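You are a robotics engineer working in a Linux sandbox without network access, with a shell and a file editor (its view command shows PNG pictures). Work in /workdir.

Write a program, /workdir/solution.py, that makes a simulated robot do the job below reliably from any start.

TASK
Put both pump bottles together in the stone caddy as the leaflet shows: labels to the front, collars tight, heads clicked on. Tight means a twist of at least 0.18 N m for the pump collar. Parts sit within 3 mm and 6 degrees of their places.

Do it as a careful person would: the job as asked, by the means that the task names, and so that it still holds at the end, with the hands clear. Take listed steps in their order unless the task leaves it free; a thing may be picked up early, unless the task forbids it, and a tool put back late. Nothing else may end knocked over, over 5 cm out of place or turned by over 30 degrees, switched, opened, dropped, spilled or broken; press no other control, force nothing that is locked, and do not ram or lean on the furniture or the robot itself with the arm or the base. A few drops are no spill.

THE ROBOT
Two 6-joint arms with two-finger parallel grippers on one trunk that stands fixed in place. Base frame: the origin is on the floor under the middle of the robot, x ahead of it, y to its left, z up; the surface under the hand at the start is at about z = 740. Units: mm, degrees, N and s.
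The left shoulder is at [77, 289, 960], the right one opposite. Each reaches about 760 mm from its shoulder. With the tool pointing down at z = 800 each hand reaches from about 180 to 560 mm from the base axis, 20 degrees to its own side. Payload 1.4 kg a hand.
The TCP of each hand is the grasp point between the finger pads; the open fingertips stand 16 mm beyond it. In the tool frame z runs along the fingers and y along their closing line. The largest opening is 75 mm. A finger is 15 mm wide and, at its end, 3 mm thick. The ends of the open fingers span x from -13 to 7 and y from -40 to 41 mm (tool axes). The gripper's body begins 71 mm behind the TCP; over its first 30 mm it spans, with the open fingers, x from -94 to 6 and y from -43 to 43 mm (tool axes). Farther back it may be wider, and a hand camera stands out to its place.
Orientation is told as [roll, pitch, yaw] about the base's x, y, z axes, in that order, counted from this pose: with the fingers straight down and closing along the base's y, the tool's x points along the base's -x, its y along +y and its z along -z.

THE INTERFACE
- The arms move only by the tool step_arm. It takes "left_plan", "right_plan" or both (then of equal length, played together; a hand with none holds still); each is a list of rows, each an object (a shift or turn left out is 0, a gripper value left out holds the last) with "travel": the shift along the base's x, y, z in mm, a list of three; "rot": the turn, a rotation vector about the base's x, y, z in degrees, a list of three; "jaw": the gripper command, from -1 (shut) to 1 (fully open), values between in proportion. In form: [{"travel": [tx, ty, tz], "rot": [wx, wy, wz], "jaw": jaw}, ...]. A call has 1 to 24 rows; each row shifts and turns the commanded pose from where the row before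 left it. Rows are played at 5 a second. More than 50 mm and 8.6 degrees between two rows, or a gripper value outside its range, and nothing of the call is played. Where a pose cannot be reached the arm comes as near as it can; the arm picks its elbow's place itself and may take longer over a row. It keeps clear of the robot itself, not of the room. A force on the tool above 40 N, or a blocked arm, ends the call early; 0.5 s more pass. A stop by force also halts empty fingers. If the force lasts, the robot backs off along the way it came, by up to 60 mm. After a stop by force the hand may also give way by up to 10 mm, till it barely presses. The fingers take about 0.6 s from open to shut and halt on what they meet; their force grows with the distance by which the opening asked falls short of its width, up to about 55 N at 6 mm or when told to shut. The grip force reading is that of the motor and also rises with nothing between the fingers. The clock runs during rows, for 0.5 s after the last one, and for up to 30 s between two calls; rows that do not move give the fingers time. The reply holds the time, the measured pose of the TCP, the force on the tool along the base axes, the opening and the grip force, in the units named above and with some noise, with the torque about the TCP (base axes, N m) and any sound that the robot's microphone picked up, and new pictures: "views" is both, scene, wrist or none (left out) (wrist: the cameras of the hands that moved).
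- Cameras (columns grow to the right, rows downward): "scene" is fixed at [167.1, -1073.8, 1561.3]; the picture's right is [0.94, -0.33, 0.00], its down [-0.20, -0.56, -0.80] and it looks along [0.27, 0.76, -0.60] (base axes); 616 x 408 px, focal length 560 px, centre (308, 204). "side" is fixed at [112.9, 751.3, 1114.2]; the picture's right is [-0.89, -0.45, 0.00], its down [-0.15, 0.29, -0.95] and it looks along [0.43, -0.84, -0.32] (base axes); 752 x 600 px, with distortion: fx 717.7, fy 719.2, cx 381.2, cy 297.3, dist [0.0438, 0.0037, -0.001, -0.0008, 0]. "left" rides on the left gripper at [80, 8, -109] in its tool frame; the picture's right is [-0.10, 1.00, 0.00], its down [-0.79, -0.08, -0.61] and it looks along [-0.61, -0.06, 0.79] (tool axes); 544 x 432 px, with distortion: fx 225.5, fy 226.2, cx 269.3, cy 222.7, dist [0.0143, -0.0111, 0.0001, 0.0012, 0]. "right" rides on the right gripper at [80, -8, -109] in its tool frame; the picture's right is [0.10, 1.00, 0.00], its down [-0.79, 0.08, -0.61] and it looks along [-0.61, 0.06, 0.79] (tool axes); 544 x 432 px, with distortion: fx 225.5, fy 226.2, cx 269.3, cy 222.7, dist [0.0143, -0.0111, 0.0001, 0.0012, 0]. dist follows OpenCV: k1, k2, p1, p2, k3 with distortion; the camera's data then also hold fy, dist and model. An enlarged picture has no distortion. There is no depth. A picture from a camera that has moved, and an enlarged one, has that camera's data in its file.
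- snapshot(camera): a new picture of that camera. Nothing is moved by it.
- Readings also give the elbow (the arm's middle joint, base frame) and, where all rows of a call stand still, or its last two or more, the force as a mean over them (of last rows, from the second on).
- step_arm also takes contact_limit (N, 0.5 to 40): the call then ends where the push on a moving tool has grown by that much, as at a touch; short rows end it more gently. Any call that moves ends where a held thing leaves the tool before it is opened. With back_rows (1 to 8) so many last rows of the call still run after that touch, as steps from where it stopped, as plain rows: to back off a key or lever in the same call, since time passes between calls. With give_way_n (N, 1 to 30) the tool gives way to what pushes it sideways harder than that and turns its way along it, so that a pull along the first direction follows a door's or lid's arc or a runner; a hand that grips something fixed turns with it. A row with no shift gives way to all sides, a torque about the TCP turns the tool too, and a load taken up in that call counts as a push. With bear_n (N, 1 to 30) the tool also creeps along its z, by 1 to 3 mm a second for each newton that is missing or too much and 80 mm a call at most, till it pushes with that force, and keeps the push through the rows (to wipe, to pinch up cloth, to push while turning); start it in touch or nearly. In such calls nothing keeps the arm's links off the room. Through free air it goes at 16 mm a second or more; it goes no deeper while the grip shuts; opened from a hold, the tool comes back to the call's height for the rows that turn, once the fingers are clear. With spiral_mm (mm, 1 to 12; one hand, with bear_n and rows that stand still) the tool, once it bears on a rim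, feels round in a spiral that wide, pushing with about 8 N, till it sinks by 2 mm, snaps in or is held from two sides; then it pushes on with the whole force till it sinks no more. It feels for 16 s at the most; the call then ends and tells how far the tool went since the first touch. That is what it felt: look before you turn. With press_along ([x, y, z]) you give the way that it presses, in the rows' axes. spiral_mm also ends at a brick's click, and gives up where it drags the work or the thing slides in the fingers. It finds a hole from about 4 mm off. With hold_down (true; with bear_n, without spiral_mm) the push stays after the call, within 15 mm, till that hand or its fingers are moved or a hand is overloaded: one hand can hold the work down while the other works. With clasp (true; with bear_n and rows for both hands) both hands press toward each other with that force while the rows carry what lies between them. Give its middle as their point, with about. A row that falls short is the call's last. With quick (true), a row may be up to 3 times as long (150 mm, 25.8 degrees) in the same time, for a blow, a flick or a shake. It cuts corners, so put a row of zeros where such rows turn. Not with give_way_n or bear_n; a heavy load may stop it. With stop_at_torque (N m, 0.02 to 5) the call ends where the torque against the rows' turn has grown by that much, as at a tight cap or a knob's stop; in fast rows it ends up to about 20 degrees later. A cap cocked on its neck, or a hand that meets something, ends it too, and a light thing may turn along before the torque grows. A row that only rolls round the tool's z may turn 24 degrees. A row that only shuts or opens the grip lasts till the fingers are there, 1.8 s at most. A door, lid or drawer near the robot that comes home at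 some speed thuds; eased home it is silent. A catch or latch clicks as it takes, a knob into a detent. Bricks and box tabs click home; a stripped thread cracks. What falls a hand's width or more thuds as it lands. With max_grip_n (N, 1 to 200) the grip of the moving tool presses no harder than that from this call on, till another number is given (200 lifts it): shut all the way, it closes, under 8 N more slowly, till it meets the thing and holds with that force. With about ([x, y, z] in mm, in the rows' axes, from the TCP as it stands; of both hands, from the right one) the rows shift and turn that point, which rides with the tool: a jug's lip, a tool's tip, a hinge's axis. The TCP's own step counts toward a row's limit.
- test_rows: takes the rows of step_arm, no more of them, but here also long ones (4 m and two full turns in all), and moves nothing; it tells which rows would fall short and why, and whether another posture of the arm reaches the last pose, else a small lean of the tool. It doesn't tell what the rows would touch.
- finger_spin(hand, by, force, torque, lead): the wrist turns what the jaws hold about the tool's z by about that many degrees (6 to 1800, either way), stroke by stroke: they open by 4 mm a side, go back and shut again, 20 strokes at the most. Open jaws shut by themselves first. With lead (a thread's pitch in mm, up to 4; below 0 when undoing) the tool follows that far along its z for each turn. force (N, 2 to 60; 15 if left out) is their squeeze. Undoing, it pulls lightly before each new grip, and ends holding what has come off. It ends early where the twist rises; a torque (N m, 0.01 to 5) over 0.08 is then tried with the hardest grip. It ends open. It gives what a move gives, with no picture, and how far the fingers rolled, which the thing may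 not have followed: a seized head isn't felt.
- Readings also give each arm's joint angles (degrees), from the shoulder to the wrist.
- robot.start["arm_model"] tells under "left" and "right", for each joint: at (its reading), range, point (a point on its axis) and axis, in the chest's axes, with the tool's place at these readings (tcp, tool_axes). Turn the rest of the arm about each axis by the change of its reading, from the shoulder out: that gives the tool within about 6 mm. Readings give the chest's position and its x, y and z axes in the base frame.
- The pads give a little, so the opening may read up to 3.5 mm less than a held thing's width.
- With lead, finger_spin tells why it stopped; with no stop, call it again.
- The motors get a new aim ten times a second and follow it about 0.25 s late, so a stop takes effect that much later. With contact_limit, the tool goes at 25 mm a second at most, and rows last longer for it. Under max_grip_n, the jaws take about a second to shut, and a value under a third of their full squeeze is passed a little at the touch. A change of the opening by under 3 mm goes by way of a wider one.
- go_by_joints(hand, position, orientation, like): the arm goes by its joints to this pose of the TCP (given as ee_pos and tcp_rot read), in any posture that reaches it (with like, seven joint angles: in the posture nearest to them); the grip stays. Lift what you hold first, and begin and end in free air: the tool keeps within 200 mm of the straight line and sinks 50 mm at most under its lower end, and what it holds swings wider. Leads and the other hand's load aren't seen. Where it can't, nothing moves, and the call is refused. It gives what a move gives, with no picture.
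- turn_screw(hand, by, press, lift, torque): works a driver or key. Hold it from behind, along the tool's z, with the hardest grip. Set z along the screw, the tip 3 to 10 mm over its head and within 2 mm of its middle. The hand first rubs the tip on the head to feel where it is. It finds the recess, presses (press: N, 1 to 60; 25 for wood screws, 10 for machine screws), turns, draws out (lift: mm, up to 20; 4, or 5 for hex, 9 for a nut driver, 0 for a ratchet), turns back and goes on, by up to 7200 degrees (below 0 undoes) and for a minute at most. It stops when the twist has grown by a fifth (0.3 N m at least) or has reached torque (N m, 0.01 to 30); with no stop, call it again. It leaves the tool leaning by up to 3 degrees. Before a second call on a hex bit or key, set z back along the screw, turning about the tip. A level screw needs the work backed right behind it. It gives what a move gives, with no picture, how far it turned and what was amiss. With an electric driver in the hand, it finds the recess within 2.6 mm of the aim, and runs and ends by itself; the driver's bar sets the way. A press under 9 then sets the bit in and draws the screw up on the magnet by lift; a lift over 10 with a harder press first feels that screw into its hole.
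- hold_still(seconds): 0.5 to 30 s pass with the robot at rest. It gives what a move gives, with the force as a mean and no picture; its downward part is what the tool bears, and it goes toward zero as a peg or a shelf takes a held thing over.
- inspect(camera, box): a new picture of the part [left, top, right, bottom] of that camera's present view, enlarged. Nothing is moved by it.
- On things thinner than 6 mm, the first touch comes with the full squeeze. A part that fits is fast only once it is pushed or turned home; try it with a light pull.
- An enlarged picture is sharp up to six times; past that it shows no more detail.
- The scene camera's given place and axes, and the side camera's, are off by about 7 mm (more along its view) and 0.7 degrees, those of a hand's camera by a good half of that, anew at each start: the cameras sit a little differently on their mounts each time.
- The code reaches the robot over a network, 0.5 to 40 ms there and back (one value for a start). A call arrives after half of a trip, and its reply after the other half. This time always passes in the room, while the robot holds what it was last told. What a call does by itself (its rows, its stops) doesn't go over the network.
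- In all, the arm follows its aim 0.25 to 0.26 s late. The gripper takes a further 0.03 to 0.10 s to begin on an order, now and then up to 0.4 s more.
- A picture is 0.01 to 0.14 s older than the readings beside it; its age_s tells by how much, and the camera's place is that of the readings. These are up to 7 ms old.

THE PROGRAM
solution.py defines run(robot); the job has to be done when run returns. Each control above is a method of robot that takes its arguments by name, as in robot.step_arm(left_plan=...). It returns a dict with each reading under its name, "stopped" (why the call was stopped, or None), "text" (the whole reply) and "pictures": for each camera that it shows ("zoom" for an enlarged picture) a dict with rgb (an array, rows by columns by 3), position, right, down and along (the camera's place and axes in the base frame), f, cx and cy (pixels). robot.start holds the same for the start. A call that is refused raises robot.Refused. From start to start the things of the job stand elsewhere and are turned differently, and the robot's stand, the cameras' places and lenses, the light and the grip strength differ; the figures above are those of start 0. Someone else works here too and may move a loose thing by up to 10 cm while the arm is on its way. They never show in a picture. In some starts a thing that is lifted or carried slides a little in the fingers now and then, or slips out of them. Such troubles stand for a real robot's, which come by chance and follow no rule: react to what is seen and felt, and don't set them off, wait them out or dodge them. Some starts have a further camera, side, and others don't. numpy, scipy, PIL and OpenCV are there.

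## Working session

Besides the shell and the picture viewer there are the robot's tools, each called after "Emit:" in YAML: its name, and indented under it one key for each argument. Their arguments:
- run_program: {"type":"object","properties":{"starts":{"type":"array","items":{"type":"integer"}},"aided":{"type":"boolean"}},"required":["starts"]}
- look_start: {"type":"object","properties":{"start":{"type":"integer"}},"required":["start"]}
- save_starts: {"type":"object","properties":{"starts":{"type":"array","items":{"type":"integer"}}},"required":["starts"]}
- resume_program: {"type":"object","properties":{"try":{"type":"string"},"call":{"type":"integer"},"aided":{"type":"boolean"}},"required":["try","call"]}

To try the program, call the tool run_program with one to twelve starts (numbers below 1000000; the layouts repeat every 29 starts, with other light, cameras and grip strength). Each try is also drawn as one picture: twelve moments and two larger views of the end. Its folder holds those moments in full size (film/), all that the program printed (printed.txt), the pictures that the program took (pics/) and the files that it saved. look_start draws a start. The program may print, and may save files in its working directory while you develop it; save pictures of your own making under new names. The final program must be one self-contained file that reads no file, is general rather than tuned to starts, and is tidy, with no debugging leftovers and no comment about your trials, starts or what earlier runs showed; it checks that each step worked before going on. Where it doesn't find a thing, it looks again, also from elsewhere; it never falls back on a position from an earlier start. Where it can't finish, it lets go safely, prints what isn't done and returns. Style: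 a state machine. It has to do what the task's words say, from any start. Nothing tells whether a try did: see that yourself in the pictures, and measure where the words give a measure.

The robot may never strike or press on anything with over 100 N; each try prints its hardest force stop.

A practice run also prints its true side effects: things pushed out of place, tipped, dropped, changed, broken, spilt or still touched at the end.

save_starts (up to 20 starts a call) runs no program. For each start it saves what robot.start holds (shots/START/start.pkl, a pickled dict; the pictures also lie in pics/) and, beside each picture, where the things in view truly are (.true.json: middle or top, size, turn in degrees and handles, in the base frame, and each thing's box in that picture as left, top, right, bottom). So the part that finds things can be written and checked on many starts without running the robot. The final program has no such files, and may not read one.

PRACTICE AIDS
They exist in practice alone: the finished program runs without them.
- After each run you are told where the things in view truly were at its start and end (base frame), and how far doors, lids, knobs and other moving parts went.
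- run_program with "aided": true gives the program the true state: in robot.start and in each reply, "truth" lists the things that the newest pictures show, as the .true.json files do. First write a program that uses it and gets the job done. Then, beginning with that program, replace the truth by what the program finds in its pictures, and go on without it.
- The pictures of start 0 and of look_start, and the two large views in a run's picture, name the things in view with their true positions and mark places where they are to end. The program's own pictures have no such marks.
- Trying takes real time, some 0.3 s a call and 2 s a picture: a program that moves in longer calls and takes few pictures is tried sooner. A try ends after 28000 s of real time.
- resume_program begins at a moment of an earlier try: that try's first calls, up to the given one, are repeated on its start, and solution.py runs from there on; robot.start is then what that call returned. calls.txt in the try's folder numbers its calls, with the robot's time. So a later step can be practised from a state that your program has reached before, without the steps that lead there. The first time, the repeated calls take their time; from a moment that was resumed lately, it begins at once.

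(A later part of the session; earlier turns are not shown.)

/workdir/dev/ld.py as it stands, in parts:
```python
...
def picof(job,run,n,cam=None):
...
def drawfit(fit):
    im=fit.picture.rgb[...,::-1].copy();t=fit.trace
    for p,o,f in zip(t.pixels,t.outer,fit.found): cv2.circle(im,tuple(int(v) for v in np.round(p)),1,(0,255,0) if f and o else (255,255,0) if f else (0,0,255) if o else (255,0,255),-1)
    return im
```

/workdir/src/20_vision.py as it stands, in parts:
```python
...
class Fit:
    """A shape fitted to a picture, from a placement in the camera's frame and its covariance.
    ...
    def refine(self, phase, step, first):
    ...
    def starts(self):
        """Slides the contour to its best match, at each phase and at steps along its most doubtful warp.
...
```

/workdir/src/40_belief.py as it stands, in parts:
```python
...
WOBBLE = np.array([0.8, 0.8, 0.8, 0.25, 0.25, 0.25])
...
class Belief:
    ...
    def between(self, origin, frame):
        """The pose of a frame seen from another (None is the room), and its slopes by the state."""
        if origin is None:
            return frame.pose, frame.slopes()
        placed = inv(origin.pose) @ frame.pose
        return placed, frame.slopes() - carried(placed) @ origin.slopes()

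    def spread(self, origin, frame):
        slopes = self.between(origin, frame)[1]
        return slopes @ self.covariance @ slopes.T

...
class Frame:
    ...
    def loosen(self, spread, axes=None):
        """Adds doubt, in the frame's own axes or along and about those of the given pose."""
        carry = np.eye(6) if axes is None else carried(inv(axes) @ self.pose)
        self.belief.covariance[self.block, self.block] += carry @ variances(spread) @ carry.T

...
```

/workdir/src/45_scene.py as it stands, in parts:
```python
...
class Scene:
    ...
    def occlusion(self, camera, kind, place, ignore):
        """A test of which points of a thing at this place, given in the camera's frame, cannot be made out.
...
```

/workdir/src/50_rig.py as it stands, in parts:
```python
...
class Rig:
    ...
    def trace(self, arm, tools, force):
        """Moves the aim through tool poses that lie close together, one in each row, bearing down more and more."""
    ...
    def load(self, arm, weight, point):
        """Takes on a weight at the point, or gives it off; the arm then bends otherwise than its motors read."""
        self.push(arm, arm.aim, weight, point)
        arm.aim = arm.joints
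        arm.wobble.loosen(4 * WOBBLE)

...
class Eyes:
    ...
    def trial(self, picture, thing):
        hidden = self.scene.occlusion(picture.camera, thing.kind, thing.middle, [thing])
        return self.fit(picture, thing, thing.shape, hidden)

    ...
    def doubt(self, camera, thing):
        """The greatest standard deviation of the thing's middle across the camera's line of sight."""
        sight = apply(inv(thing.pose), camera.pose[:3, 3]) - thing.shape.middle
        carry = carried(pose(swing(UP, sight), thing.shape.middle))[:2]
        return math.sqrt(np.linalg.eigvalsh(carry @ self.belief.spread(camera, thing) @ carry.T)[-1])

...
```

```bash
cd /workdir && sed -n 340,454p runs/042_start2135/log.txt | grep -v " rows " | cut -c1-170 | tail -60; cat src/20_vision.py | sed -n 95,269p
```

```text
[225 t238 c97]   fit 94 side caddy m1.00 s0.52 x0 step [ 1.5 -0.9  0.6  0.   0.1  0. ] scale 3.6
[225 t238 c97]        caddy at [603.9 -15.4 755.8] tilt 0.1 yaw -93.6 TRUE d=[ 3.9 -3.4 -0.2] tilt 0 yaw -94.0
[225 t238 c97]   fit 95 left green m0.89 s0.67 x0 step [ 0.3  0.5  0.3  0.5 -0.2  1.3] scale 3.1
[225 t238 c97]   fit 96 scene green m0.96 s0.49 x3 step [ 0.5 -1.8  0.  -0.6 -0.3  0.4] scale 2.5
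[225 t238 c97]   fit 97 side green m0.77 s0.67 x1 step [-1.2  0.  -0.2 -0.1 -0.   0.3] scale 3.8
[225 t238 c97]   fit 98 left green m0.89 s0.67 x0 step [ 0.3  0.5  0.3  0.5 -0.2  1.3] scale 3.1
[225 t238 c97]        green at [600.7 -67.3 802.6] tilt 0.5 yaw -92.3 TRUE d=[ 4.7 -4.3  0.6] tilt 0 yaw -94.0
[225 t238 c97]   LETTERS green left [True, None, None, None] 
[225 t238 c97]   fit 99 scene green m0.93 s0.49 x4 step [ 1.  -2.1 -1.  -0.9 -0.  -0.9] scale 2.5
[225 t238 c97]        green at [599.6 -67.2 802.8] tilt 0.4 yaw -93.1 TRUE d=[ 3.6 -4.2  0.8] tilt 0 yaw -94.0
[225 t238 c97]   LETTERS green scene [None, None, None, False] 
[225 t238 c97]   fit 100 side green m0.82 s0.67 x1 step [-1.4  1.4 -0.7  0.1  0.  -0. ] scale 3.8
[225 t238 c97]        green at [599.7 -67.3 802.7] tilt 0.4 yaw -93.1 TRUE d=[ 3.7 -4.3  0.7] tilt 0 yaw -94.0
[225 t238 c97]   LETTERS green side [True, False, None, None] 
[228 t238 c98] SEAT green [ 0.2 -1.1  0.3 -0.3 -0.2  0.5] tilt 0.32 False
[228 t238 c98] == choose
[228 t238 c99] ROCK tilt 4.0 lean 36.0
[228 t238 c99] MOVE stand amber right hold 0 cost 10.97 final False lean 36.0 from [ 476. -472.  778.] to [ 676. -270.] pick [-28.  35.  99.  27. -30. -56.]
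[228 t238 c99] == approach
[231 t247 c99]   fit 101 right stand m1.00 s1.00 x1 step [-1.3 -1.1 -0.2 -0.  -0.2  0.1] scale 2.5
[231 t247 c99]        stand at [ 476.9 -472.3  778. ] tilt 0.1 yaw 119.5 TRUE d=[ 1.9 -3.3 -0. ] tilt 0 yaw -60.0
[233 t249 c99]   fit 102 right stand m1.00 s1.00 x4 step [ 0.1  0.9 -0.2  0.2 -0.2  0.1] scale 2.7
[233 t249 c99]        stand at [ 476.7 -472.4  778. ] tilt 0.1 yaw 119.5 TRUE d=[ 1.7 -3.4 -0. ] tilt 0 yaw -60.0
[238 t253 c99]   fit 103 right stand m1.00 s0.90 x1 step [-0.4  0.1  0.1  0.1 -0.1  0.2] scale 2.6
[238 t253 c99]        stand at [ 476.8 -472.6  778. ] tilt 0.1 yaw 119.7 TRUE d=[ 1.8 -3.6 -0. ] tilt 0 yaw -60.0
[240 t254 c99] == grasp
[244 t258 c100]   fit 104 right stand m0.96 s0.90 x1 step [-1.1 -0.9  1.9  0.2 -0.2 -0.3] scale 2.4
[244 t258 c100]        stand at [ 477.1 -471.5  796.6] tilt 0.4 yaw 119.1 TRUE d=[ 1.1 -2.5  0.6] tilt 0 yaw -60.0
[244 t258 c100] == carry
[247 t265 c100]   fit 105 right stand m0.51 s0.87 x17 step [ -0.  -20.8   2.6 -14.5  -0.    0.5] scale 2.5
[248 t265 c100]   fit 106 right stand m0.35 s0.57 x4 step [  0.9 -17.1  -6.4  -7.8  -0.7  -1.2] scale 1.3
[248 t265 c100]   fit 107 right stand m0.34 s0.59 x9 step [  2.5 -25.1  -7.4  -9.3  -1.7  -1.1] scale 1.2
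[248 t265 c100]   fit 108 right stand m0.46 s0.86 x11 step [-4.  19.8 -1.6  1.7  3.2 -0.3] scale 1.2
[248 t265 c100]   fit 109 right stand m0.94 s0.86 x17 step [-0.3 45.5  7.7 34.2 -0.   0.3] scale 1.2
[248 t265 c101]   fit 110 right stand m0.95 s0.86 x5 step [-0.1 26.6 -1.4 19.3 -0.1  0.4] scale 1.2
[248 t265 c101]   fit 111 right stand m0.95 s0.86 x1 step [ 0.   6.2 -5.4  4.4 -0.2  0.4] scale 1.3
[248 t265 c101]   fit 112 right stand m0.95 s0.86 x2 step [  0.2 -14.7  -4.  -10.5  -0.2   0.5] scale 1.3
[248 t265 c101]   fit 113 right stand m0.95 s0.86 x8 step [  0.4 -34.5   2.7 -25.5  -0.3   0.6] scale 1.4
[248 t265 c101]   fit 114 right stand m0.49 s0.88 x14 step [  2.  -43.1   7.7 -30.8  -1.4   1.5] scale 1.5
[248 t265 c101]   fit 115 right stand m0.40 s0.88 x22 step [  3.4 -36.9  15.3 -16.4  -2.5   4.4] scale 1.6
[248 t265 c101]   fit 116 right stand m0.21 s0.94 x0 step [ 0.5  0.7 -2.2 -0.6 -0.2  0.2] scale 1.7
[248 t265 c101]   fit 117 right stand m0.29 s0.84 x10 step [ 0.5 -4.2 11.1 -9.9  0.1  5.9] scale 1.8
[248 t265 c102]   fit 118 right stand m0.31 s0.69 x10 step [-0.2 19.1 13.6  7.2  0.1  0.1] scale 1.9
[248 t265 c102]   fit 119 right stand m0.33 s1.00 x4 step [ 0.9 21.3  3.6  9.7 -0.7 -0.5] scale 2.0
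[248 t265 c102]   fit 120 right stand m0.37 s0.66 x6 step [ 0.  25.8  6.4 15.4 -0.2  0.5] scale 2.1
[248 t265 c102]   fit 121 right stand m0.95 s0.86 x8 step [  0.4 -34.5   2.7 -25.5  -0.3   0.6] scale 1.4
[248 t265 c102]   fit 122 right stand m0.95 s0.86 x8 step [  0.4 -34.5   2.7 -25.5  -0.3   0.6] scale 1.4
[248 t265 c102]        stand at [ 688.  -272.2  817.1] tilt 27.5 yaw 90.4 TRUE d=[ 3.  -1.2  1.1] tilt 27 yaw -89.0
[248 t265 c102] MOVE stand amber right hold 0 cost 10.97 final False lean 36.0 from [ 688. -272.  817.] to [ 676. -270.] pick [  4.  47.  92. -19.   3.  -2.]
[248 t265 c102] == carry
[248 t265 c102] ROCK tilt 20.0 lean 10.76
[248 t265 c102] MOVE stand amber right hold 0 cost 13.52 final False lean 10.76 from [ 688. -272.  817.] to [ 676. -270.] pick [ 3. 60. 48. 36.  2. -1.]
[248 t265 c102] == carry
[250 t270 c102]   fit 123 right stand m0.97 s0.86 x0 step [-0.  -0.   0.1 -0.1 -0.  -0. ] scale 2.4
[250 t270 c102]        stand at [ 661.9 -272.   803.2] tilt 20.1 yaw 90.3 TRUE d=[ 2.9 -1.   2.2] tilt 20 yaw -89.0
[250 t270 c102] == set_down
[253 t271 c102]   fit 124 right stand m0.98 s0.86 x0 step [-0.   1.1 -0.1  0.9  0.  -0. ] scale 2.5
[253 t271 c102]        stand at [ 662.3 -270.9  792.3] tilt 19.1 yaw 89.9 TRUE d=[ 3.3 -1.9  1.3] tilt 20 yaw -90.0
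[258 t276 c103]   fit 125 right stand m1.00 s0.88 x27 step [ 0.  23.9  0.6 -0.1  0.1 -0. ] scale 2.5
[258 t276 c103]        stand at [ 667.4 -269.5  778. ] tilt 0.1 yaw 90.2 TRUE d=[16.4 -1.5 -0. ] tilt 0 yaw -90.0
                 "blue": blue - red > 0.42}
        tones["grey"] = ((blue - red > 0.055) | (light < -0.9)) & ~np.any(list(tones.values()), axis=0)
        return tones, light

    def coils(self, scale):
        """The same view, near one where wires lie side by side and else near zero; scale is in pixels per mm."""
        shrink = min(1.0, 3.5 / scale)
        grey = cv2.resize(self.smooth.mean(2), None, fx=shrink, fy=shrink, interpolation=cv2.INTER_AREA)
        bright, dark = (morph(grey, way, 2 + 2 * scale * shrink) for way in (cv2.MORPH_CLOSE, cv2.MORPH_OPEN))
        wires = np.clip((bright - dark) / (bright + 3 * BLACK_LEVEL) / 0.15 - 0.4, 0, 1)
        return self.showing(cv2.resize(morph(wires, cv2.MORPH_CLOSE, 5.5 * scale * shrink), self.rgb.shape[1::-1]))


class Trace:
    """The contour of a shape, placed in a camera's frame, as it should appear in a picture."""

    def __init__(self, picture, shape, placed, phase, hidden, count):
        turn = spin(Z, phase)
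        points, tangents, outer = shape.contour(inv(placed @ turn)[:3, 3], count)
        points, tangents = apply(turn, points), apply(turn, tangents)
        local = apply(placed, points)
        pixels = picture.pixels(local)
        seen = picture.holds(pixels) & (local[:, 2] > 20)
        seen[seen] = ~hidden(local[seen], outer[seen, None])
        self.share = seen[outer].sum() / max(outer.sum(), 1)
        self.picture, self.shape = picture, shape
        self.pixels, self.outer, self.radii = pixels[seen], outer[seen], norm(points[seen, :2], axis=1)
        planes = np.cross(tangents[seen] @ placed[:3, :3].T, local[seen])
        planes /= np.maximum(norm(planes[:, :2], axis=1, keepdims=True), 1e-9)
        self.normals = planes[:, :2]
        pull = planes * picture.f / local[seen, 2:] @ placed[:3, :3]
        self.slopes = np.c_[pull, np.cross(points[seen], pull) * DEG]

    def contrast(self, inside, outside):
        """How much the change of colour across the contour looks like this shape's edge."""
        change = 2 * (inside - outside) / (inside + outside + 2 * BLACK_LEVEL)
        size = np.sqrt((change * change) @ np.full(3, 1 / 3, np.float32))
        tinted = np.clip(change @ self.shape.tint, self.shape.either * size, 2 * size)
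        return np.where(self.outer[:, None], tinted, size)

    def measure(self, reach):
        """The offset along each normal to the most likely edge, and that edge's contrast."""
        steps = np.arange(-math.ceil(reach) - 2, math.ceil(reach) + 3)
        line = self.pixels[:, None] + steps[:, None] * self.normals[:, None]
        along = self.normals[:, None, ::-1] * [1.3, -1.3]
        colours = sum(self.picture.sample(line + side * along) for side in (-1.5, -0.5, 0.5, 1.5)) / 4
        slope = norm(colours[:, :-2] - colours[:, 2:], axis=2)
        before, here, after = slope[:, :-2], slope[:, 1:-1], slope[:, 2:]
        peak = 0.5 * (before - after) / np.minimum(before - 2 * here + after, -1e-6)
        offsets = steps[2:-2] + np.clip(peak, -0.5, 0.5)
        strength = self.contrast(colours[:, :-4], colours[:, 4:]) * ((here >= before) & (here >= after))
        best = np.argmax(strength / (strength + 0.3) * np.exp(-0.7 * (offsets / reach) ** 2), axis=1)
        index = np.arange(len(best))
        return offsets[index, best], strength[index, best]

    def sweep(self, blurred, shifts, stride):
        """How well the contour matches the blurred picture at each of these shifts."""
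        def colours(way):
            return blurred.sample((self.pixels + stride * way)[:, None] + shifts)

        across, along = (self.contrast(colours(-way), colours(way))
                         for way in (0.8 * self.normals, self.normals[:, ::-1] * [1.6, -1.6]))
        return np.average(across / (across + along + 0.2), 0, np.where(self.outer, 1, 0.3))


class Fit:
    """A shape fitted to a picture, from a placement in the camera's frame and its covariance.

    step is the change to that placement and information what the picture tells about it. share is
    the part of the outline that is in view, and match the part of that on which an edge was found.
    """

    def __init__(self, picture, shape, placed, spread, hidden):
        self.picture, self.shape, self.placed, self.spread, self.hidden = picture, shape, placed, spread, hidden
        self.scale = picture.f / max(apply(placed, shape.middle)[2], 40)
        self.noise = math.hypot(0.4, shape.rough * self.scale)
        self.step, self.information, self.match, self.share, self.surprise = np.zeros(6), None, 0.0, 0.0, 0.0
        self.count, self.phase = CONTOUR_POINTS, 0.0
        self.retrace()
        self.count = int(CONTOUR_POINTS * np.clip(0.7 * CONTOUR_POINTS / (len(self.trace.outer) + 1), 1, 4))

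    def best(self):
        """The best fit that is reached from the most promising starts; a middling one serves as a start itself."""
        best = self
        for start in self.starts()[:self.shape.tries] if self.retrace() else ():
            best = max(best, copy.copy(self).refine(*start), key=Fit.merit)
            if best.match > 0.88:
                return best
        if best.match < 0.4:
            return best
        again = copy.copy(best).refine(best.phase, best.step, 2 * self.shape.detail * self.scale)
        return max(best, again, key=Fit.merit)

    def spun(self):
        """The fits that are reached from this one after all turns about the shape's axis."""
        loose = copy.copy(self)
        loose.spread = self.spread + variances((0, 0, 0, 0, 0, 5))
        return [copy.copy(loose).refine(phase, self.step, 3 * self.scale) for phase in range(0, 360, 10)]

    def spout(self):
        """The points of a head's spout that were found less those that were not, as a part of its outline."""
        jutting = self.trace.outer & (self.trace.radii > 19)
        return self.match and (2 * self.found[jutting].sum() - jutting.sum()) / self.trace.outer.sum()

    def merit(self):
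        return self.match - 0.005 * self.surprise

    def refine(self, phase, step, first):
        self.phase, self.step = phase, step
        last = max(2.0, 2.5 * self.noise)
        first = max(first, 1.5 * last)
        for reach in [first, first, *np.geomspace(first, last, 2 + int(2.2 * math.log(first / last)))]:
            if not self.retrace():
                self.match = 0.0
                break
            self.improve(reach)
        return self

    def retrace(self):
        placed = self.placed @ screw(self.step)
        self.trace = Trace(self.picture, self.shape, placed, self.phase, self.hidden, self.count)
        self.share = self.trace.share
        return self.trace.outer.sum() >= 15

    def starts(self):
        """Slides the contour to its best match, at each phase and at steps along its most doubtful warp.

        Returns for each the phase, the step and how far the points may still be off, the best first.
        """
        middles = self.picture.pixels(np.array([apply(self.placed @ screw(step), self.shape.middle)
                                                for step in 0.1 * np.eye(7, 6)]))
        drift = 10 * (middles[:6] - middles[6]).T
        across = drift @ self.spread @ drift.T
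        gain = self.spread @ drift.T @ inv(across)
        warps = (np.eye(6) - gain @ drift) @ np.linalg.cholesky(self.spread)
        effects = self.trace.slopes @ warps / math.sqrt(len(self.trace.outer))
        _, strays, ways = np.linalg.svd(effects, full_matrices=False)
        reach, detail = 3.5 * math.sqrt(np.linalg.eigvalsh(across)[1]), self.shape.detail * self.scale
        stride = max(1.5, min(max(norm(strays), 3 * self.noise), detail), reach / 28)
        steps = np.arange(-math.ceil(reach / stride), math.ceil(reach / stride) + 1) * stride
        shifts = np.stack(np.meshgrid(steps, steps), -1).reshape(-1, 2)
        odds = (shifts @ inv(across) * shifts).sum(1)
        blurred = self.picture.showing(cv2.GaussianBlur(self.picture.smooth, (0, 0), 0.35 * stride))
        extent = min(int(4 * strays[0] / stride), 3)
        options = []
        for phase, warp in itertools.product(self.shape.phases, np.arange(-extent, extent + 1) * 3 / (extent + 0.7)):
            self.phase, self.step = phase, warp * warps @ ways[0]
            near = odds + warp ** 2 < 13
            if self.retrace():
                values = self.trace.sweep(blurred, shifts[near], stride) * (1 - 0.006 * (odds[near] + warp ** 2))
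                options.append((values.max(), phase, self.step + gain @ shifts[near][values.argmax()]))
        off = min(max(2 * stride, 2.5 * norm(strays[1:]), 0.6 * detail), 3 * detail, 40)
        return [(phase, step, off) for _, phase, step in sorted(options, key=lambda option: -option[0])]

    def improve(self, reach):
        """A robust Gauss-Newton step; the seventh unknown is how much the outline seems swollen."""
        trace = self.trace
        offsets, strength = trace.measure(reach)
        slopes = np.c_[trace.slopes, trace.outer]
        prior = np.zeros((7, 7))
        prior[:6, :6], prior[6, 6] = inv(self.spread), (0.5 * self.noise) ** -2
        trust = strength / (strength + 0.08) * np.where(trace.outer, 1, 0.4)
        trust *= self.shape.worth / math.sqrt(CONTOUR_POINTS * self.count) / max(self.noise, 0.25 * reach) ** 2
        change = np.zeros(7)
        for width in (0.9, 0.6, 0.5):
            weights = trust / (1 + ((offsets - slopes @ change) / (width * reach)) ** 2) ** 2
            normal = slopes.T @ (slopes * weights[:, None])
            change = np.linalg.solve(normal + prior, slopes.T @ (weights * offsets) - prior[:, :6] @ self.step)
        self.step = self.step + change[:6]
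        self.information = normal[:6, :6] - np.outer(normal[6, :6], normal[6, :6]) / (normal[6, 6] + prior[6, 6])
        self.found = (abs(offsets - slopes @ change) < 2 * self.noise) & (strength > 0.05)
        self.match = self.found[trace.outer].mean()
        self.surprise = self.step @ prior[:6, :6] @ self.step
```

```bash
cd /workdir && export OMP_NUM_THREADS=1 OPENBLAS_NUM_THREADS=1 && python dev/ovs.py 3 480 042_start2135:74,76,77,79 042_start2164:0 2>&1 | tail -3; cat dev/ovs.py | head -30; ls runs/042_start2135/st | head -50
```

```text
                                                               ~~~~~~~~~~^^^^^^^^^^^^^^^^^^^^
cv2.error: OpenCV(4.12.0) /io/opencv/modules/imgproc/src/resize.cpp:4208: error: (-215:Assertion failed) !ssize.empty() in function 'resize'

import sys,cv2,numpy as np
cols,w=int(sys.argv[1]),int(sys.argv[2]);ims=[]
for a in sys.argv[3:]:
    r,n=a.split(':')
    for k in n.split(','):
        im=cv2.imread(f'/workdir/runs/{r}/ov/{int(k):03d}.jpg');im=cv2.resize(im,(w,int(w*0.78)));cv2.putText(im,r,(3,im.shape[0]-5),0,.5,(0,255,255),1);ims.append(im)
while len(ims)%cols: ims.append(0*ims[0])
cv2.imwrite('/workdir/tmp/a.png',np.vstack([np.hstack(ims[i:i+cols]) for i in range(0,len(ims),cols)]))
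107_choose.pkl
109_recover.pkl
123_choose.pkl
135_grasp.pkl
147_choose.pkl
150_recover.pkl
169_choose.pkl
172_recover.pkl
191_choose.pkl
198_grasp.pkl
203_insert.pkl
228_choose.pkl
240_grasp.pkl
62_choose.pkl
71_grasp.pkl
82_recover.pkl
```

```bash
cd /workdir && export OMP_NUM_THREADS=1 OPENBLAS_NUM_THREADS=1 && python dev/ovs.py 2 640 042_start2135:74,76,77,79; cat dev/ld.py dev/state.py; cat dev/wrap.py
```

```text
from dev.lib import *
import dev.lib as _l, pickle as _pickle
_l._pickle=_pickle
class Spy: pass
_l.Spy=Spy
exec(open('/workdir/dev/state.py').read(),_l.__dict__)
def load(p): return _l.load_state('/workdir/runs/'+p)
import glob as _glob
@functools.lru_cache
def _picmap(run):
    ns=[int(l.split()[0]) for l in open(f'/workdir/runs/{run}/calls.txt') if 'inspect' in l or 'snapshot' in l]
    fs=sorted((f for f in _glob.glob(f'/workdir/runs/{run}/pics/*.png') if '/000_' not in f),key=lambda f:int(f.split('/')[-1].split('_')[0]))
    return {n:f[:-4] for n,f in zip(ns,fs)}
def picfile(run,n): return _picmap(run).get(n)
def picof(job,run,n,cam=None):
    import json
    f=picfile(run,n);d=json.load(open(f+'.json'));d['rgb']=cv2.imread(f+'.png')[...,::-1]
    if cam is None:
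        cams=job.scene.fixed_cameras;cam=min(cams,key=lambda c:norm(c.pose[:3,3]-d['position']))
        if norm(cam.pose[:3,3]-d['position'])>80:
            import re
            nm=[m.group(1) for l in open(f'/workdir/runs/{run}/log.txt') for m in [re.match(r'\[(?:%d|%d|%d) .* fit \d+ (left|right) '%(n,n+1,n+2),l)] if m][0]
            cam=[a.camera for a in job.scene.arms if a.name==nm][0]
    for a in job.scene.arms:
        if cam is a.camera: a.follow(camera_pose(d)@inv(a.mount))
    return Picture(cam,d)
def drawfit(fit):
    im=fit.picture.rgb[...,::-1].copy();t=fit.trace
    for p,o,f in zip(t.pixels,t.outer,fit.found): cv2.circle(im,tuple(int(v) for v in np.round(p)),1,(0,255,0) if f and o else (255,255,0) if f else (0,0,255) if o else (255,0,255),-1)
    return im
def _names():
    g=globals();d={k:v for k,v in g.items() if isinstance(v,type) and v.__module__==Belief.__module__}
    d.update({'shape:'+k:v for k,v in SHAPES.items()});return d
def dump_state(obj,path):
    ids={id(v):k for k,v in _names().items()}
    class P(_pickle.Pickler):
        def persistent_id(s,o):
            if isinstance(o,Spy): return 'robot'
            if isinstance(o,dict) and 'pictures' in o: return 'reply'
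            return ids.get(id(o))
    P(open(path,'wb')).dump(obj)
def load_state(path,robot=None):
    d=_names();d['robot']=robot;d['reply']=robot and robot.start
    class U(_pickle.Unpickler):
        def persistent_load(s,k): return d[k]
    return U(open(path,'rb')).load()
def resume(path,robot):
    job=load_state('/workdir/runs/'+path,Spy(robot))
    if 'left_ee_pos' in robot.start:
        for a in job.scene.arms: a.follow(a.reading(robot.start));a.aim=a.joints;a.gap=robot.start[a.name+'_finger_gap']
    return job
def truths(*words):
    return ' '.join(f"{t['name'].split()[-1]} {[int(v) for v in t['centre']]} z{[int(v) for v in t.get('foot_top_z',[])]} y{t['yaw']:.0f} t{t.get('tilt')};" for t in DEV.last.get('truth',[]) if any(w in t['name'] for w in words) and (t['centre'][2]>780 or 'caddy' in t['name']))
import os as _os, time as _time, pickle as _pickle
np.set_printoptions(precision=1,suppress=True,linewidth=220)
class DEV:
    f=None;n=0;calls=0;truth={};t=0;pics=True;raw=False
def log(*a):
    if DEV.f is None: DEV.f=open('log.txt','w');_os.makedirs('ov',exist_ok=True)
    print(f'[{DEV.calls} t{DEV.t:.0f} c{_time.process_time():.0f}]',*[round(float(x),2) if isinstance(x,(float,np.floating)) else x for x in a],file=DEV.f,flush=True)
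KIND={'stone caddy':'caddy','hand wash bottle':'amber','dish soap bottle':'green','pump barrel':'barrel','pump spring':'spring','pump piston':'piston','pump collar':'collar','pump head':'head','pump stand':'stand'}
class Spy:
    def __init__(s,robot): s._r=robot;s.start=robot.start;s.Refused=robot.Refused;DEV.truth=robot.start.get('truth') or []
    def __getattr__(s,name):
        def call(**kw):
            r=getattr(s._r,name)(**kw);DEV.calls+=1;DEV.t=r.get('time',DEV.t);DEV.last=r
            if r.get('pictures'): DEV.truth=r.get('truth') or []
            if name=='step_arm':
                h='left' if 'left_plan' in kw else 'right';rows=kw[h+'_plan']
                extra=[l for l in r['text'].splitlines() if not l.startswith(('left_','right_','time','chest'))]
                log('   ',h,len(rows),'rows',np.sum([x.get('travel',[0,0,0]) for x in rows],0),{k:v for k,v in kw.items() if 'plan' not in k} or '','->',np.array(r[h+'_ee_pos']),'F',np.array(r[h+'_contact_force']),'T',r[h+'_ft_torque'],'gap',r[h+'_finger_gap'],r[h+'_grasp_force'],'STOP '+str(r['stopped']) if r['stopped'] else '',' | '.join(extra)[:400])
            return r
        return call
def true_of(thing):
    c=[t for t in DEV.truth if KIND.get(t['name'])==thing.kind]
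    return min(c,key=lambda t:norm(t['centre']-thing.middle)) if c else None
def centre_of(thing):
    p=apply(thing.pose,thing.shape.points);return thing.middle
def tell(thing):
    t=true_of(thing);T=thing.pose
    return f"{thing.kind} at {thing.middle} tilt {angle(T[:3,2],UP):.1f} yaw {heading(T[:3,0]):.1f}"+(f" TRUE d={thing.middle-t['centre']} tilt {t.get('tilt')} yaw {t['yaw']}" if t else '')
def overlay(picture,fit,label,coil=False):
    im=(fit.picture.smooth.clip(0,255).astype(np.uint8) if coil else picture.rgb)[...,::-1].copy()
    t=fit.trace;found=getattr(fit,'found',None)
    if found is None or len(found)!=len(t.pixels): found=np.zeros(len(t.pixels),bool)
    for x,o,f in zip(t.pixels,t.outer,found): cv2.circle(im,tuple(int(v) for v in np.round(x)),1,((0,255,0) if o else (255,255,0)) if f else ((0,0,255) if o else (255,0,255)),-1)
    cv2.putText(im,label,(3,18),0,.6,(0,255,255),2);return im
_fit=Eyes.fit
def _devfit(self,picture,frame,shape,hidden):
    fit=_fit(self,picture,frame,shape,hidden);DEV.n+=1;kind=getattr(frame,'kind','fingers')
    label=f'{DEV.n} {picture.camera.name} {kind} m{fit.match:.2f} s{fit.share:.2f} x{fit.surprise:.0f}'
    if DEV.pics: log('  fit',label,'step',fit.step,f'scale {fit.scale:.1f}');cv2.imwrite(f'ov/{DEV.n:03d}.jpg',overlay(picture,fit,label),[1,88])
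    ab=fit.absorb
    def absorb():
        ab()
        if kind!='fingers': log('      ',tell(frame))
    fit.absorb=absorb
    return fit
Eyes.fit=_devfit
```

View /workdir/tmp/a.png

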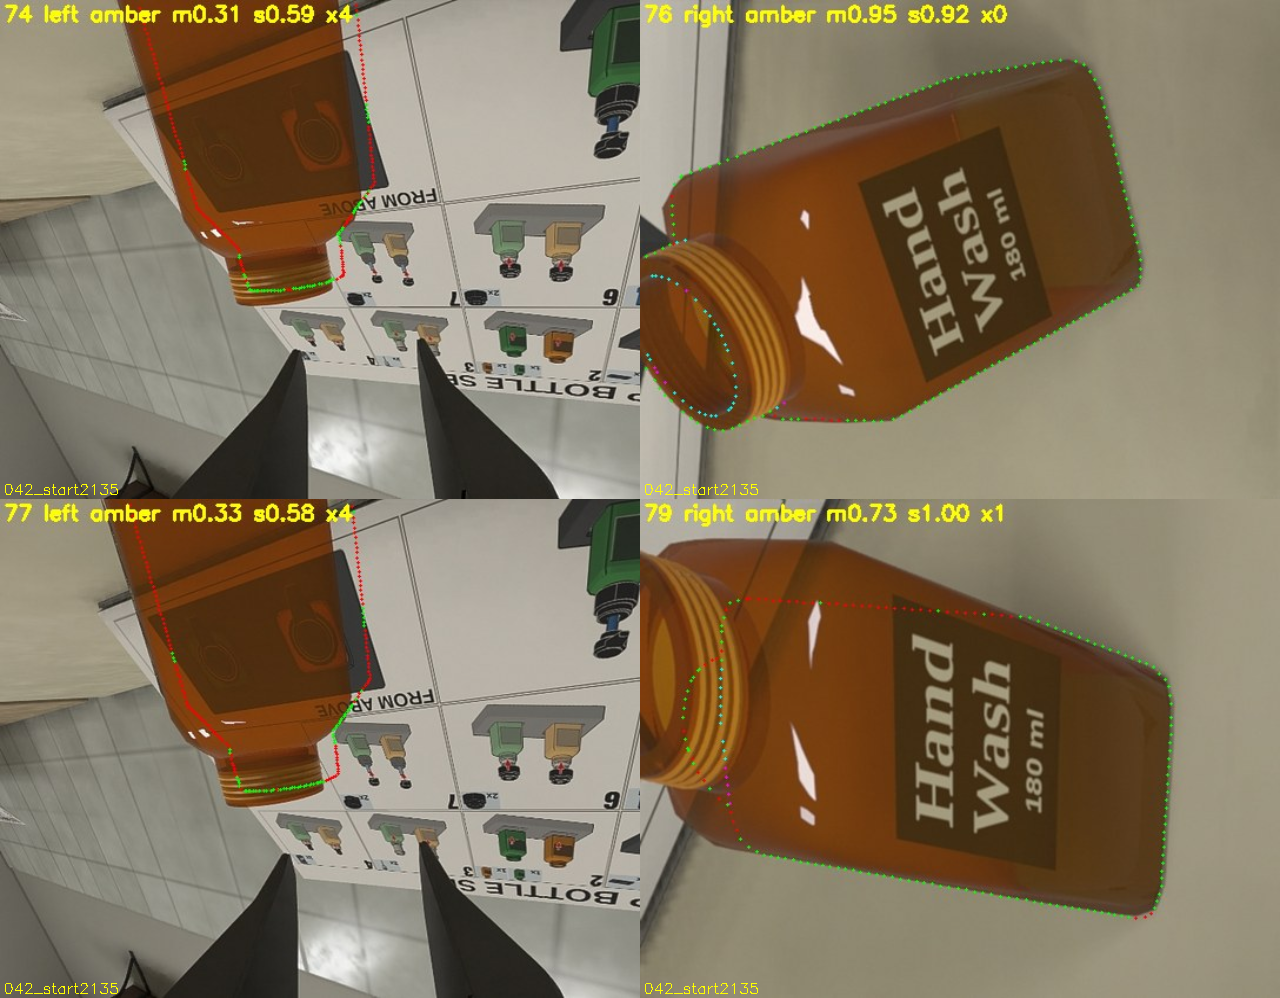

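```bash
cd /workdir && export OMP_NUM_THREADS=1 OPENBLAS_NUM_THREADS=1 && sed -n 1,140p src/10_shapes.py | grep -n "tries\|sure\|clear\|detail\|rough\|either\|worth" ; grep -n "Shape(" src/10_shapes.py | cut -c1-200; cat > tmp/s.py <<'E'
from dev.ld import *
import time
run='042_start2135'
job=load(run+'/st/150_recover.pkl')
sc=job.scene
arm=sc.arms[0]
th=[t for t in sc.things if t.kind=='amber'][0] if hasattr(sc,'things') else None
th.trust=3
pic=picof(job,run,150,arm.camera)
print(job.eyes.doubt(arm.camera,th), np.sqrt(np.diag(sc.belief.spread(arm.camera,th))))
hidden=sc.occlusion(arm.camera,th.kind,th.middle,[th])
placed=sc.belief.between(arm.camera,th)[0]
f=Fit(pic,th.shape,placed,sc.belief.spread(arm.camera,th)+0.1*np.eye(6),hidden)
f.found=np.zeros(len(f.trace.outer),bool)
ims=[drawfit(f)]
import copy
for st in f.starts():
    g=copy.copy(f).refine(*st);print(st,g.match,g.step,g.surprise);ims.append(drawfit(g))
while len(ims)%4: ims.append(0*ims[0])
cv2.imwrite('tmp/a.png',np.vstack([np.hstack([cv2.resize(i,(400,320)) for i in ims[k:k+4]]) for k in range(0,len(ims),4)]))
E
python -m tmp.s
```

```text
46:    rough is how far the true outline may stray from this one, either how much an edge counts whose
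50:    detail = 2.5  # the longest step by which it may be sought
51:    tries = 3  # from how many starts it is fitted
52:    worth = 30  # the number of independent points on its contour
53:    sure = 0.6  # the part of its outline that has to be found where it is expected
54:    clear = 0.8  # the same, where its place is in doubt
57:    def __init__(self, pieces, tint, marks=(), rough=0.15, either=0.2, shade=-1.0):
59:        self.tint, self.rough, self.either, self.shade = np.array(tint, np.float32), rough, either, shade
86:    detail, tries, worth, sure, clear, phases = 0.55, 16, 100, 0.74, 0.74, np.arange(0, 360, 45.0)
90:        super().__init__([lathe((8.3, 0), (8.3, self.LENGTH))], (0, 0, 0), rough=0.1, either=1.0)
112:                         DARK, [ring(14.04, 25), spout(tip)], rough=0.25)
151:    return Shape([body, lathe((16.6, 93.7), (17, 99.3), (16.55, 108))], tint, [ring(13.6, 108)], rough=0.25, either=0.5)
163:FINGER_SHAPES = {side: Shape(finger_pieces(side, 0), DARK) for side in (-1, 1)}
164:GRIPPER_SHAPE = Shape([box((-94, 6), (-60, 60), (-92, -53)), box((-74, -14), (-30, 30), (-190, -90))], DARK)
165:CAMERA_SHAPE = Shape([box((62, 112), (-32, 32), (-145, -92)), box((-14, 70), (-14, 14), (-134, -106))], DARK)
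167:    "leaflet": Shape([box((-210, 210), (-1, 1), (0, 307)), apply(spin(X, 30), box((-210, 210), (0, 193), (0, 3)))],
169:    "caddy": Shape([np.vstack([oblong(100 - bevel, 47.9 - bevel, 2.5, z) for bevel, z in ((0, 0), (0, 30), (1, 31))])],
172:    "stand": Shape([box((-70, 70), (-35, 35), (0, 76))], (0.6, -0.4, -0.8),
176:    "barrel": Shape([lathe((2.05, 0), (2.85, 0.8), (2.85, 57)), lathe((3.8, 56.2), (13.05, 64.1), (13.05, 95)),
180:    "piston": Shape([lathe((9.67, 0), (9.67, 2.2)), lathe((8.8, 1), (8.8, 9)),
183:    "collar": Shape([lathe((20.5, 0), (20.7, 18.3), (17.45, 21.5)), lathe((17.07, 20.5), (17.07, 27.2), (14.84, 29.3))],
9.629660324258268 [7.32 9.18 6.03 0.82 0.55 1.7 ]
(0.0, array([ 12.76, -17.13,   2.01,  -1.33,  -0.72,  -0.1 ]), 7.419838799033969) 0.2712765957446808 [ 10.56 -17.2    1.94  -1.27  -0.68  -0.21] 4.232488015809412
(0.0, array([  9.04, -18.12,   1.94,  -1.22,  -0.65,  -0.34]), 7.419838799033969) 0.25668449197860965 [  9.94 -17.08   1.86  -1.22  -0.65  -0.43] 4.196068905688248
(0.0, array([ 16.48, -16.14,   2.08,  -1.45,  -0.8 ,   0.15]), 7.419838799033969) 0.2978723404255319 [ 10.83 -17.14   1.89  -1.29  -0.68  -0.16] 4.1900253963916185
(0.0, array([ 20.2 , -15.15,   2.15,  -1.56,  -0.87,   0.39]), 7.419838799033969) 0.2698412698412698 [ 10.91 -16.95   1.97  -1.28  -0.68  -0.21] 4.137423265650884
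(0.0, array([ 24.61, -15.31,   2.06,  -1.76,  -0.98,   0.62]), 7.419838799033969) 0.5132275132275133 [ 17.23 -19.52   1.04  -1.66  -0.88   0.38] 6.426153781304878
(0.0, array([  5.32, -19.1 ,   1.87,  -1.11,  -0.58,  -0.58]), 7.419838799033969) 0.3048128342245989 [ 10.62 -17.07   2.21  -1.33  -0.69  -0.39] 4.280077878573883
(0.0, array([  1.6 , -20.09,   1.8 ,  -0.99,  -0.51,  -0.82]), 7.419838799033969) 0.9179487179487179 [ 10.43 -22.15   5.74  -1.31  -0.75  -1.23] 9.765783264884945
```

View /workdir/tmp/a.png

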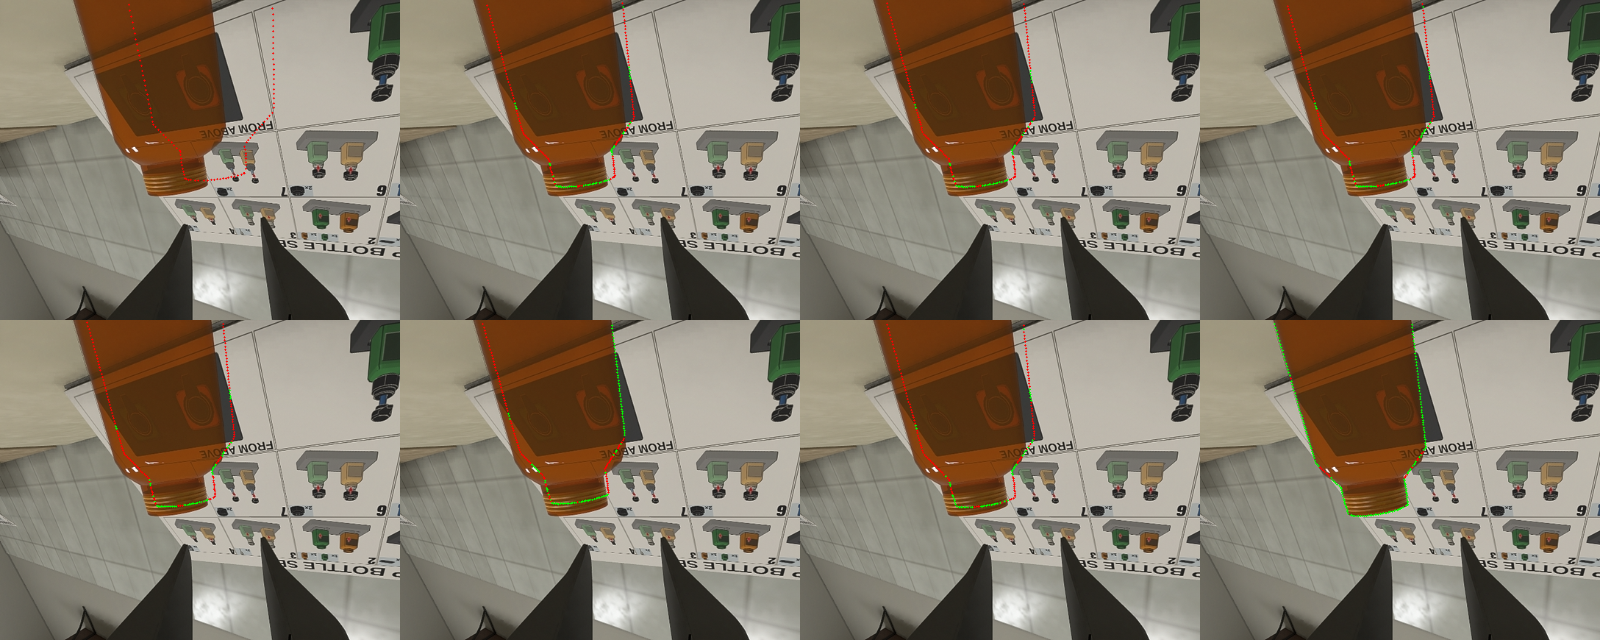

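```bash
cd /workdir && export OMP_NUM_THREADS=1 OPENBLAS_NUM_THREADS=1 && grep -n "SETBACK approach.*not where\|SETBACK set_down.*not stay" runs/0[34]*_start*/log.txt | cut -c1-150; cat > tmp/s.py <<'E'
from dev.ld import *
import time,copy
for run,n,kind in [('042_start2135',150,'amber'),('042_start2135',172,'amber')]:
  for loos in (0,4,8):
    job=load(run+f'/st/{n}_recover.pkl')
    sc=job.scene
    arm=job.arm
    th=job.move.thing
    th.trust=3
    pic=picof(job,run,n,arm.camera)
    arm.wobble.loosen(loos*WOBBLE)
    f=job.eyes.trial(pic,th)
    g=copy.copy(f).refine(f.phase,f.step,2*f.shape.detail*f.scale)
    h=copy.copy(f).refine(f.phase,f.step,4*f.shape.detail*f.scale)
    print(n,loos,round(job.eyes.doubt(arm.camera,th),1),f.match,f.step,g.match,h.match)
E
python -m tmp.s
```

```text
runs/030_start33/log.txt:1042:[478 t584 c101] SETBACK approach the collar is not where it was
runs/030_start38/log.txt:936:[400 t487 c102] SETBACK approach the collar is not where it was
runs/030_start39/log.txt:915:[407 t468 c101] SETBACK approach the collar is not where it was
runs/030_start54/log.txt:194:[104 t95 c36] SETBACK approach the green is not where it was
runs/031_start45/log.txt:1210:[535 t683 c97] SETBACK approach the head is not where it was
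runs/031_start46/log.txt:789:[325 t355 c84] SETBACK approach the collar is not where it was
runs/031_start47/log.txt:168:[88 t66 c32] SETBACK approach the spring is not where it was
runs/031_start47/log.txt:1322:[643 t816 c113] SETBACK approach the head is not where it was
runs/032_start1004/log.txt:182:[103 t69 c35] SETBACK approach the spring is not where it was
runs/032_start1004/log.txt:593:[333 t293 c68] SETBACK set_down the barrel did not stay where it was put
runs/032_start1004/log.txt:683:[378 t340 c77] SETBACK approach the stand is not where it was
runs/032_start1004/log.txt:1797:[967 t1028 c152] SETBACK approach the stand is not where it was
runs/032_start1004/log.txt:1902:[1023 t1080 c156] SETBACK approach the stand is not where it was
runs/032_start1004/log.txt:2033:[1119 t1130 c165] SETBACK approach the stand is not where it was
runs/032_start1004/log.txt:2055:[1134 t1136 c167] SETBACK approach the stand is not where it was
runs/032_start1004/log.txt:2077:[1149 t1141 c169] SETBACK approach the stand is not where it was
runs/032_start1004/log.txt:2116:[1176 t1152 c173] SETBACK approach the stand is not where it was
runs/032_start1004/log.txt:2155:[1203 t1164 c176] SETBACK approach the stand is not where it was
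runs/032_start1004/log.txt:2177:[1219 t1170 c178] SETBACK approach the stand is not where it was
runs/032_start1004/log.txt:2199:[1234 t1176 c180] SETBACK approach the stand is not where it was
runs/032_start1004/log.txt:2238:[1261 t1186 c183] SETBACK approach the stand is not where it was
runs/032_start1006/log.txt:1057:[476 t566 c106] SETBACK approach the collar is not where it was
runs/032_start1008/log.txt:1082:[492 t584 c111] SETBACK set_down the collar did not stay where it was put
runs/032_start1008/log.txt:1271:[599 t759 c123] SETBACK approach the head is not where it was
runs/032_start1008/log.txt:1329:[636 t789 c133] SETBACK approach the head is not where it was
runs/032_start1008/log.txt:1484:[720 t941 c205] SETBACK set_down the head did not stay where it was put
runs/034_start56/log.txt:1060:[483 t615 c110] SETBACK approach the collar is not where it was
runs/034_start65/log.txt:375:[208 t202 c46] SETBACK set_down the stand did not stay where it was put
runs/035_start1002/log.txt:696:[391 t362 c72] SETBACK approach the barrel is not where it was
runs/035_start1002/log.txt:915:[507 t491 c99] SETBACK approach the spring is not where it was
runs/035_start1002/log.txt:1018:[577 t569 c114] SETBACK approach the spring is not where it was
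runs/035_start1004/log.txt:193:[115 t73 c37] SETBACK set_down the stand did not stay where it was put
runs/035_start1004/log.txt:1226:[591 t564 c151] SETBACK approach the piston is not where it was
runs/035_start1010/log.txt:749:[344 t356 c79] SETBACK approach the spring is not where it was
runs/037_start118/log.txt:546:[245 t244 c64] SETBACK approach the spring is not where it was
runs/037_start121/log.txt:1046:[448 t553 c103] SETBACK approach the collar is not where it was
runs/038_start131/log.txt:1125:[514 t590 c94] SETBACK approach the collar is not where it was
runs/039_start143/log.txt:1353:[650 t831 c109] SETBACK approach the head is not where it was
runs/039_start146/log.txt:521:[263 t252 c44] SETBACK approach the spring is not where it was
runs/039_start147/log.txt:411:[191 t182 c43] SETBACK approach the spring is not where it was
runs/039_start160/log.txt:550:[288 t279 c49] SETBACK approach the spring is not where it was
runs/040_start151/log.txt:634:[288 t309 c79] SETBACK approach the spring is not where it was
runs/040_start207/log.txt:1034:[475 t585 c114] SETBACK approach the collar is not where it was
runs/042_start2019/log.txt:165:[88 t83 c49] SETBACK set_down the stand did not stay where it was put
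runs/042_start2135/log.txt:205:[109 t107 c59] SETBACK approach the spring is not where it was
runs/042_start2135/log.txt:265:[150 t156 c77] SETBACK approach the amber is not where it was
runs/042_start2135/log.txt:293:[172 t182 c86] SETBACK approach the amber is not where it was
runs/042_start2164/log.txt:242:[132 t134 c75] SETBACK approach the spring is not where it was
runs/042_start2164/log.txt:269:[150 t148 c84] SETBACK approach the spring is not where it was
runs/042_start2164/log.txt:489:[280 t307 c116] SETBACK set_down the stand did not stay where it was put
150 0 9.6 0.31382978723404253 [ 11.02 -17.21   1.91  -1.37  -0.69  -0.29] 0.9132653061224489 0.9081632653061225
150 4 10.3 0.9132653061224489 [ 10.28 -22.19   5.74  -1.31  -0.76  -1.2 ] 0.9132653061224489 0.9081632653061225
150 8 12.0 0.9166666666666666 [  9.45 -22.2    5.6   -1.29  -0.58  -0.09] 0.9166666666666666 0.9166666666666666
172 0 10.4 0.3315508021390374 [  9.36 -18.56   2.21  -1.16  -0.55  -0.14] 0.7628865979381443 0.7628865979381443
172 4 11.0 0.8854166666666666 [ 10.82 -24.45   6.53  -1.39  -0.46   0.51] 0.8802083333333334 0.8092783505154639
172 8 12.6 0.8848167539267016 [ 10.65 -24.48   6.52  -1.41  -0.32   0.49] 0.8848167539267016 0.8802083333333334
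```

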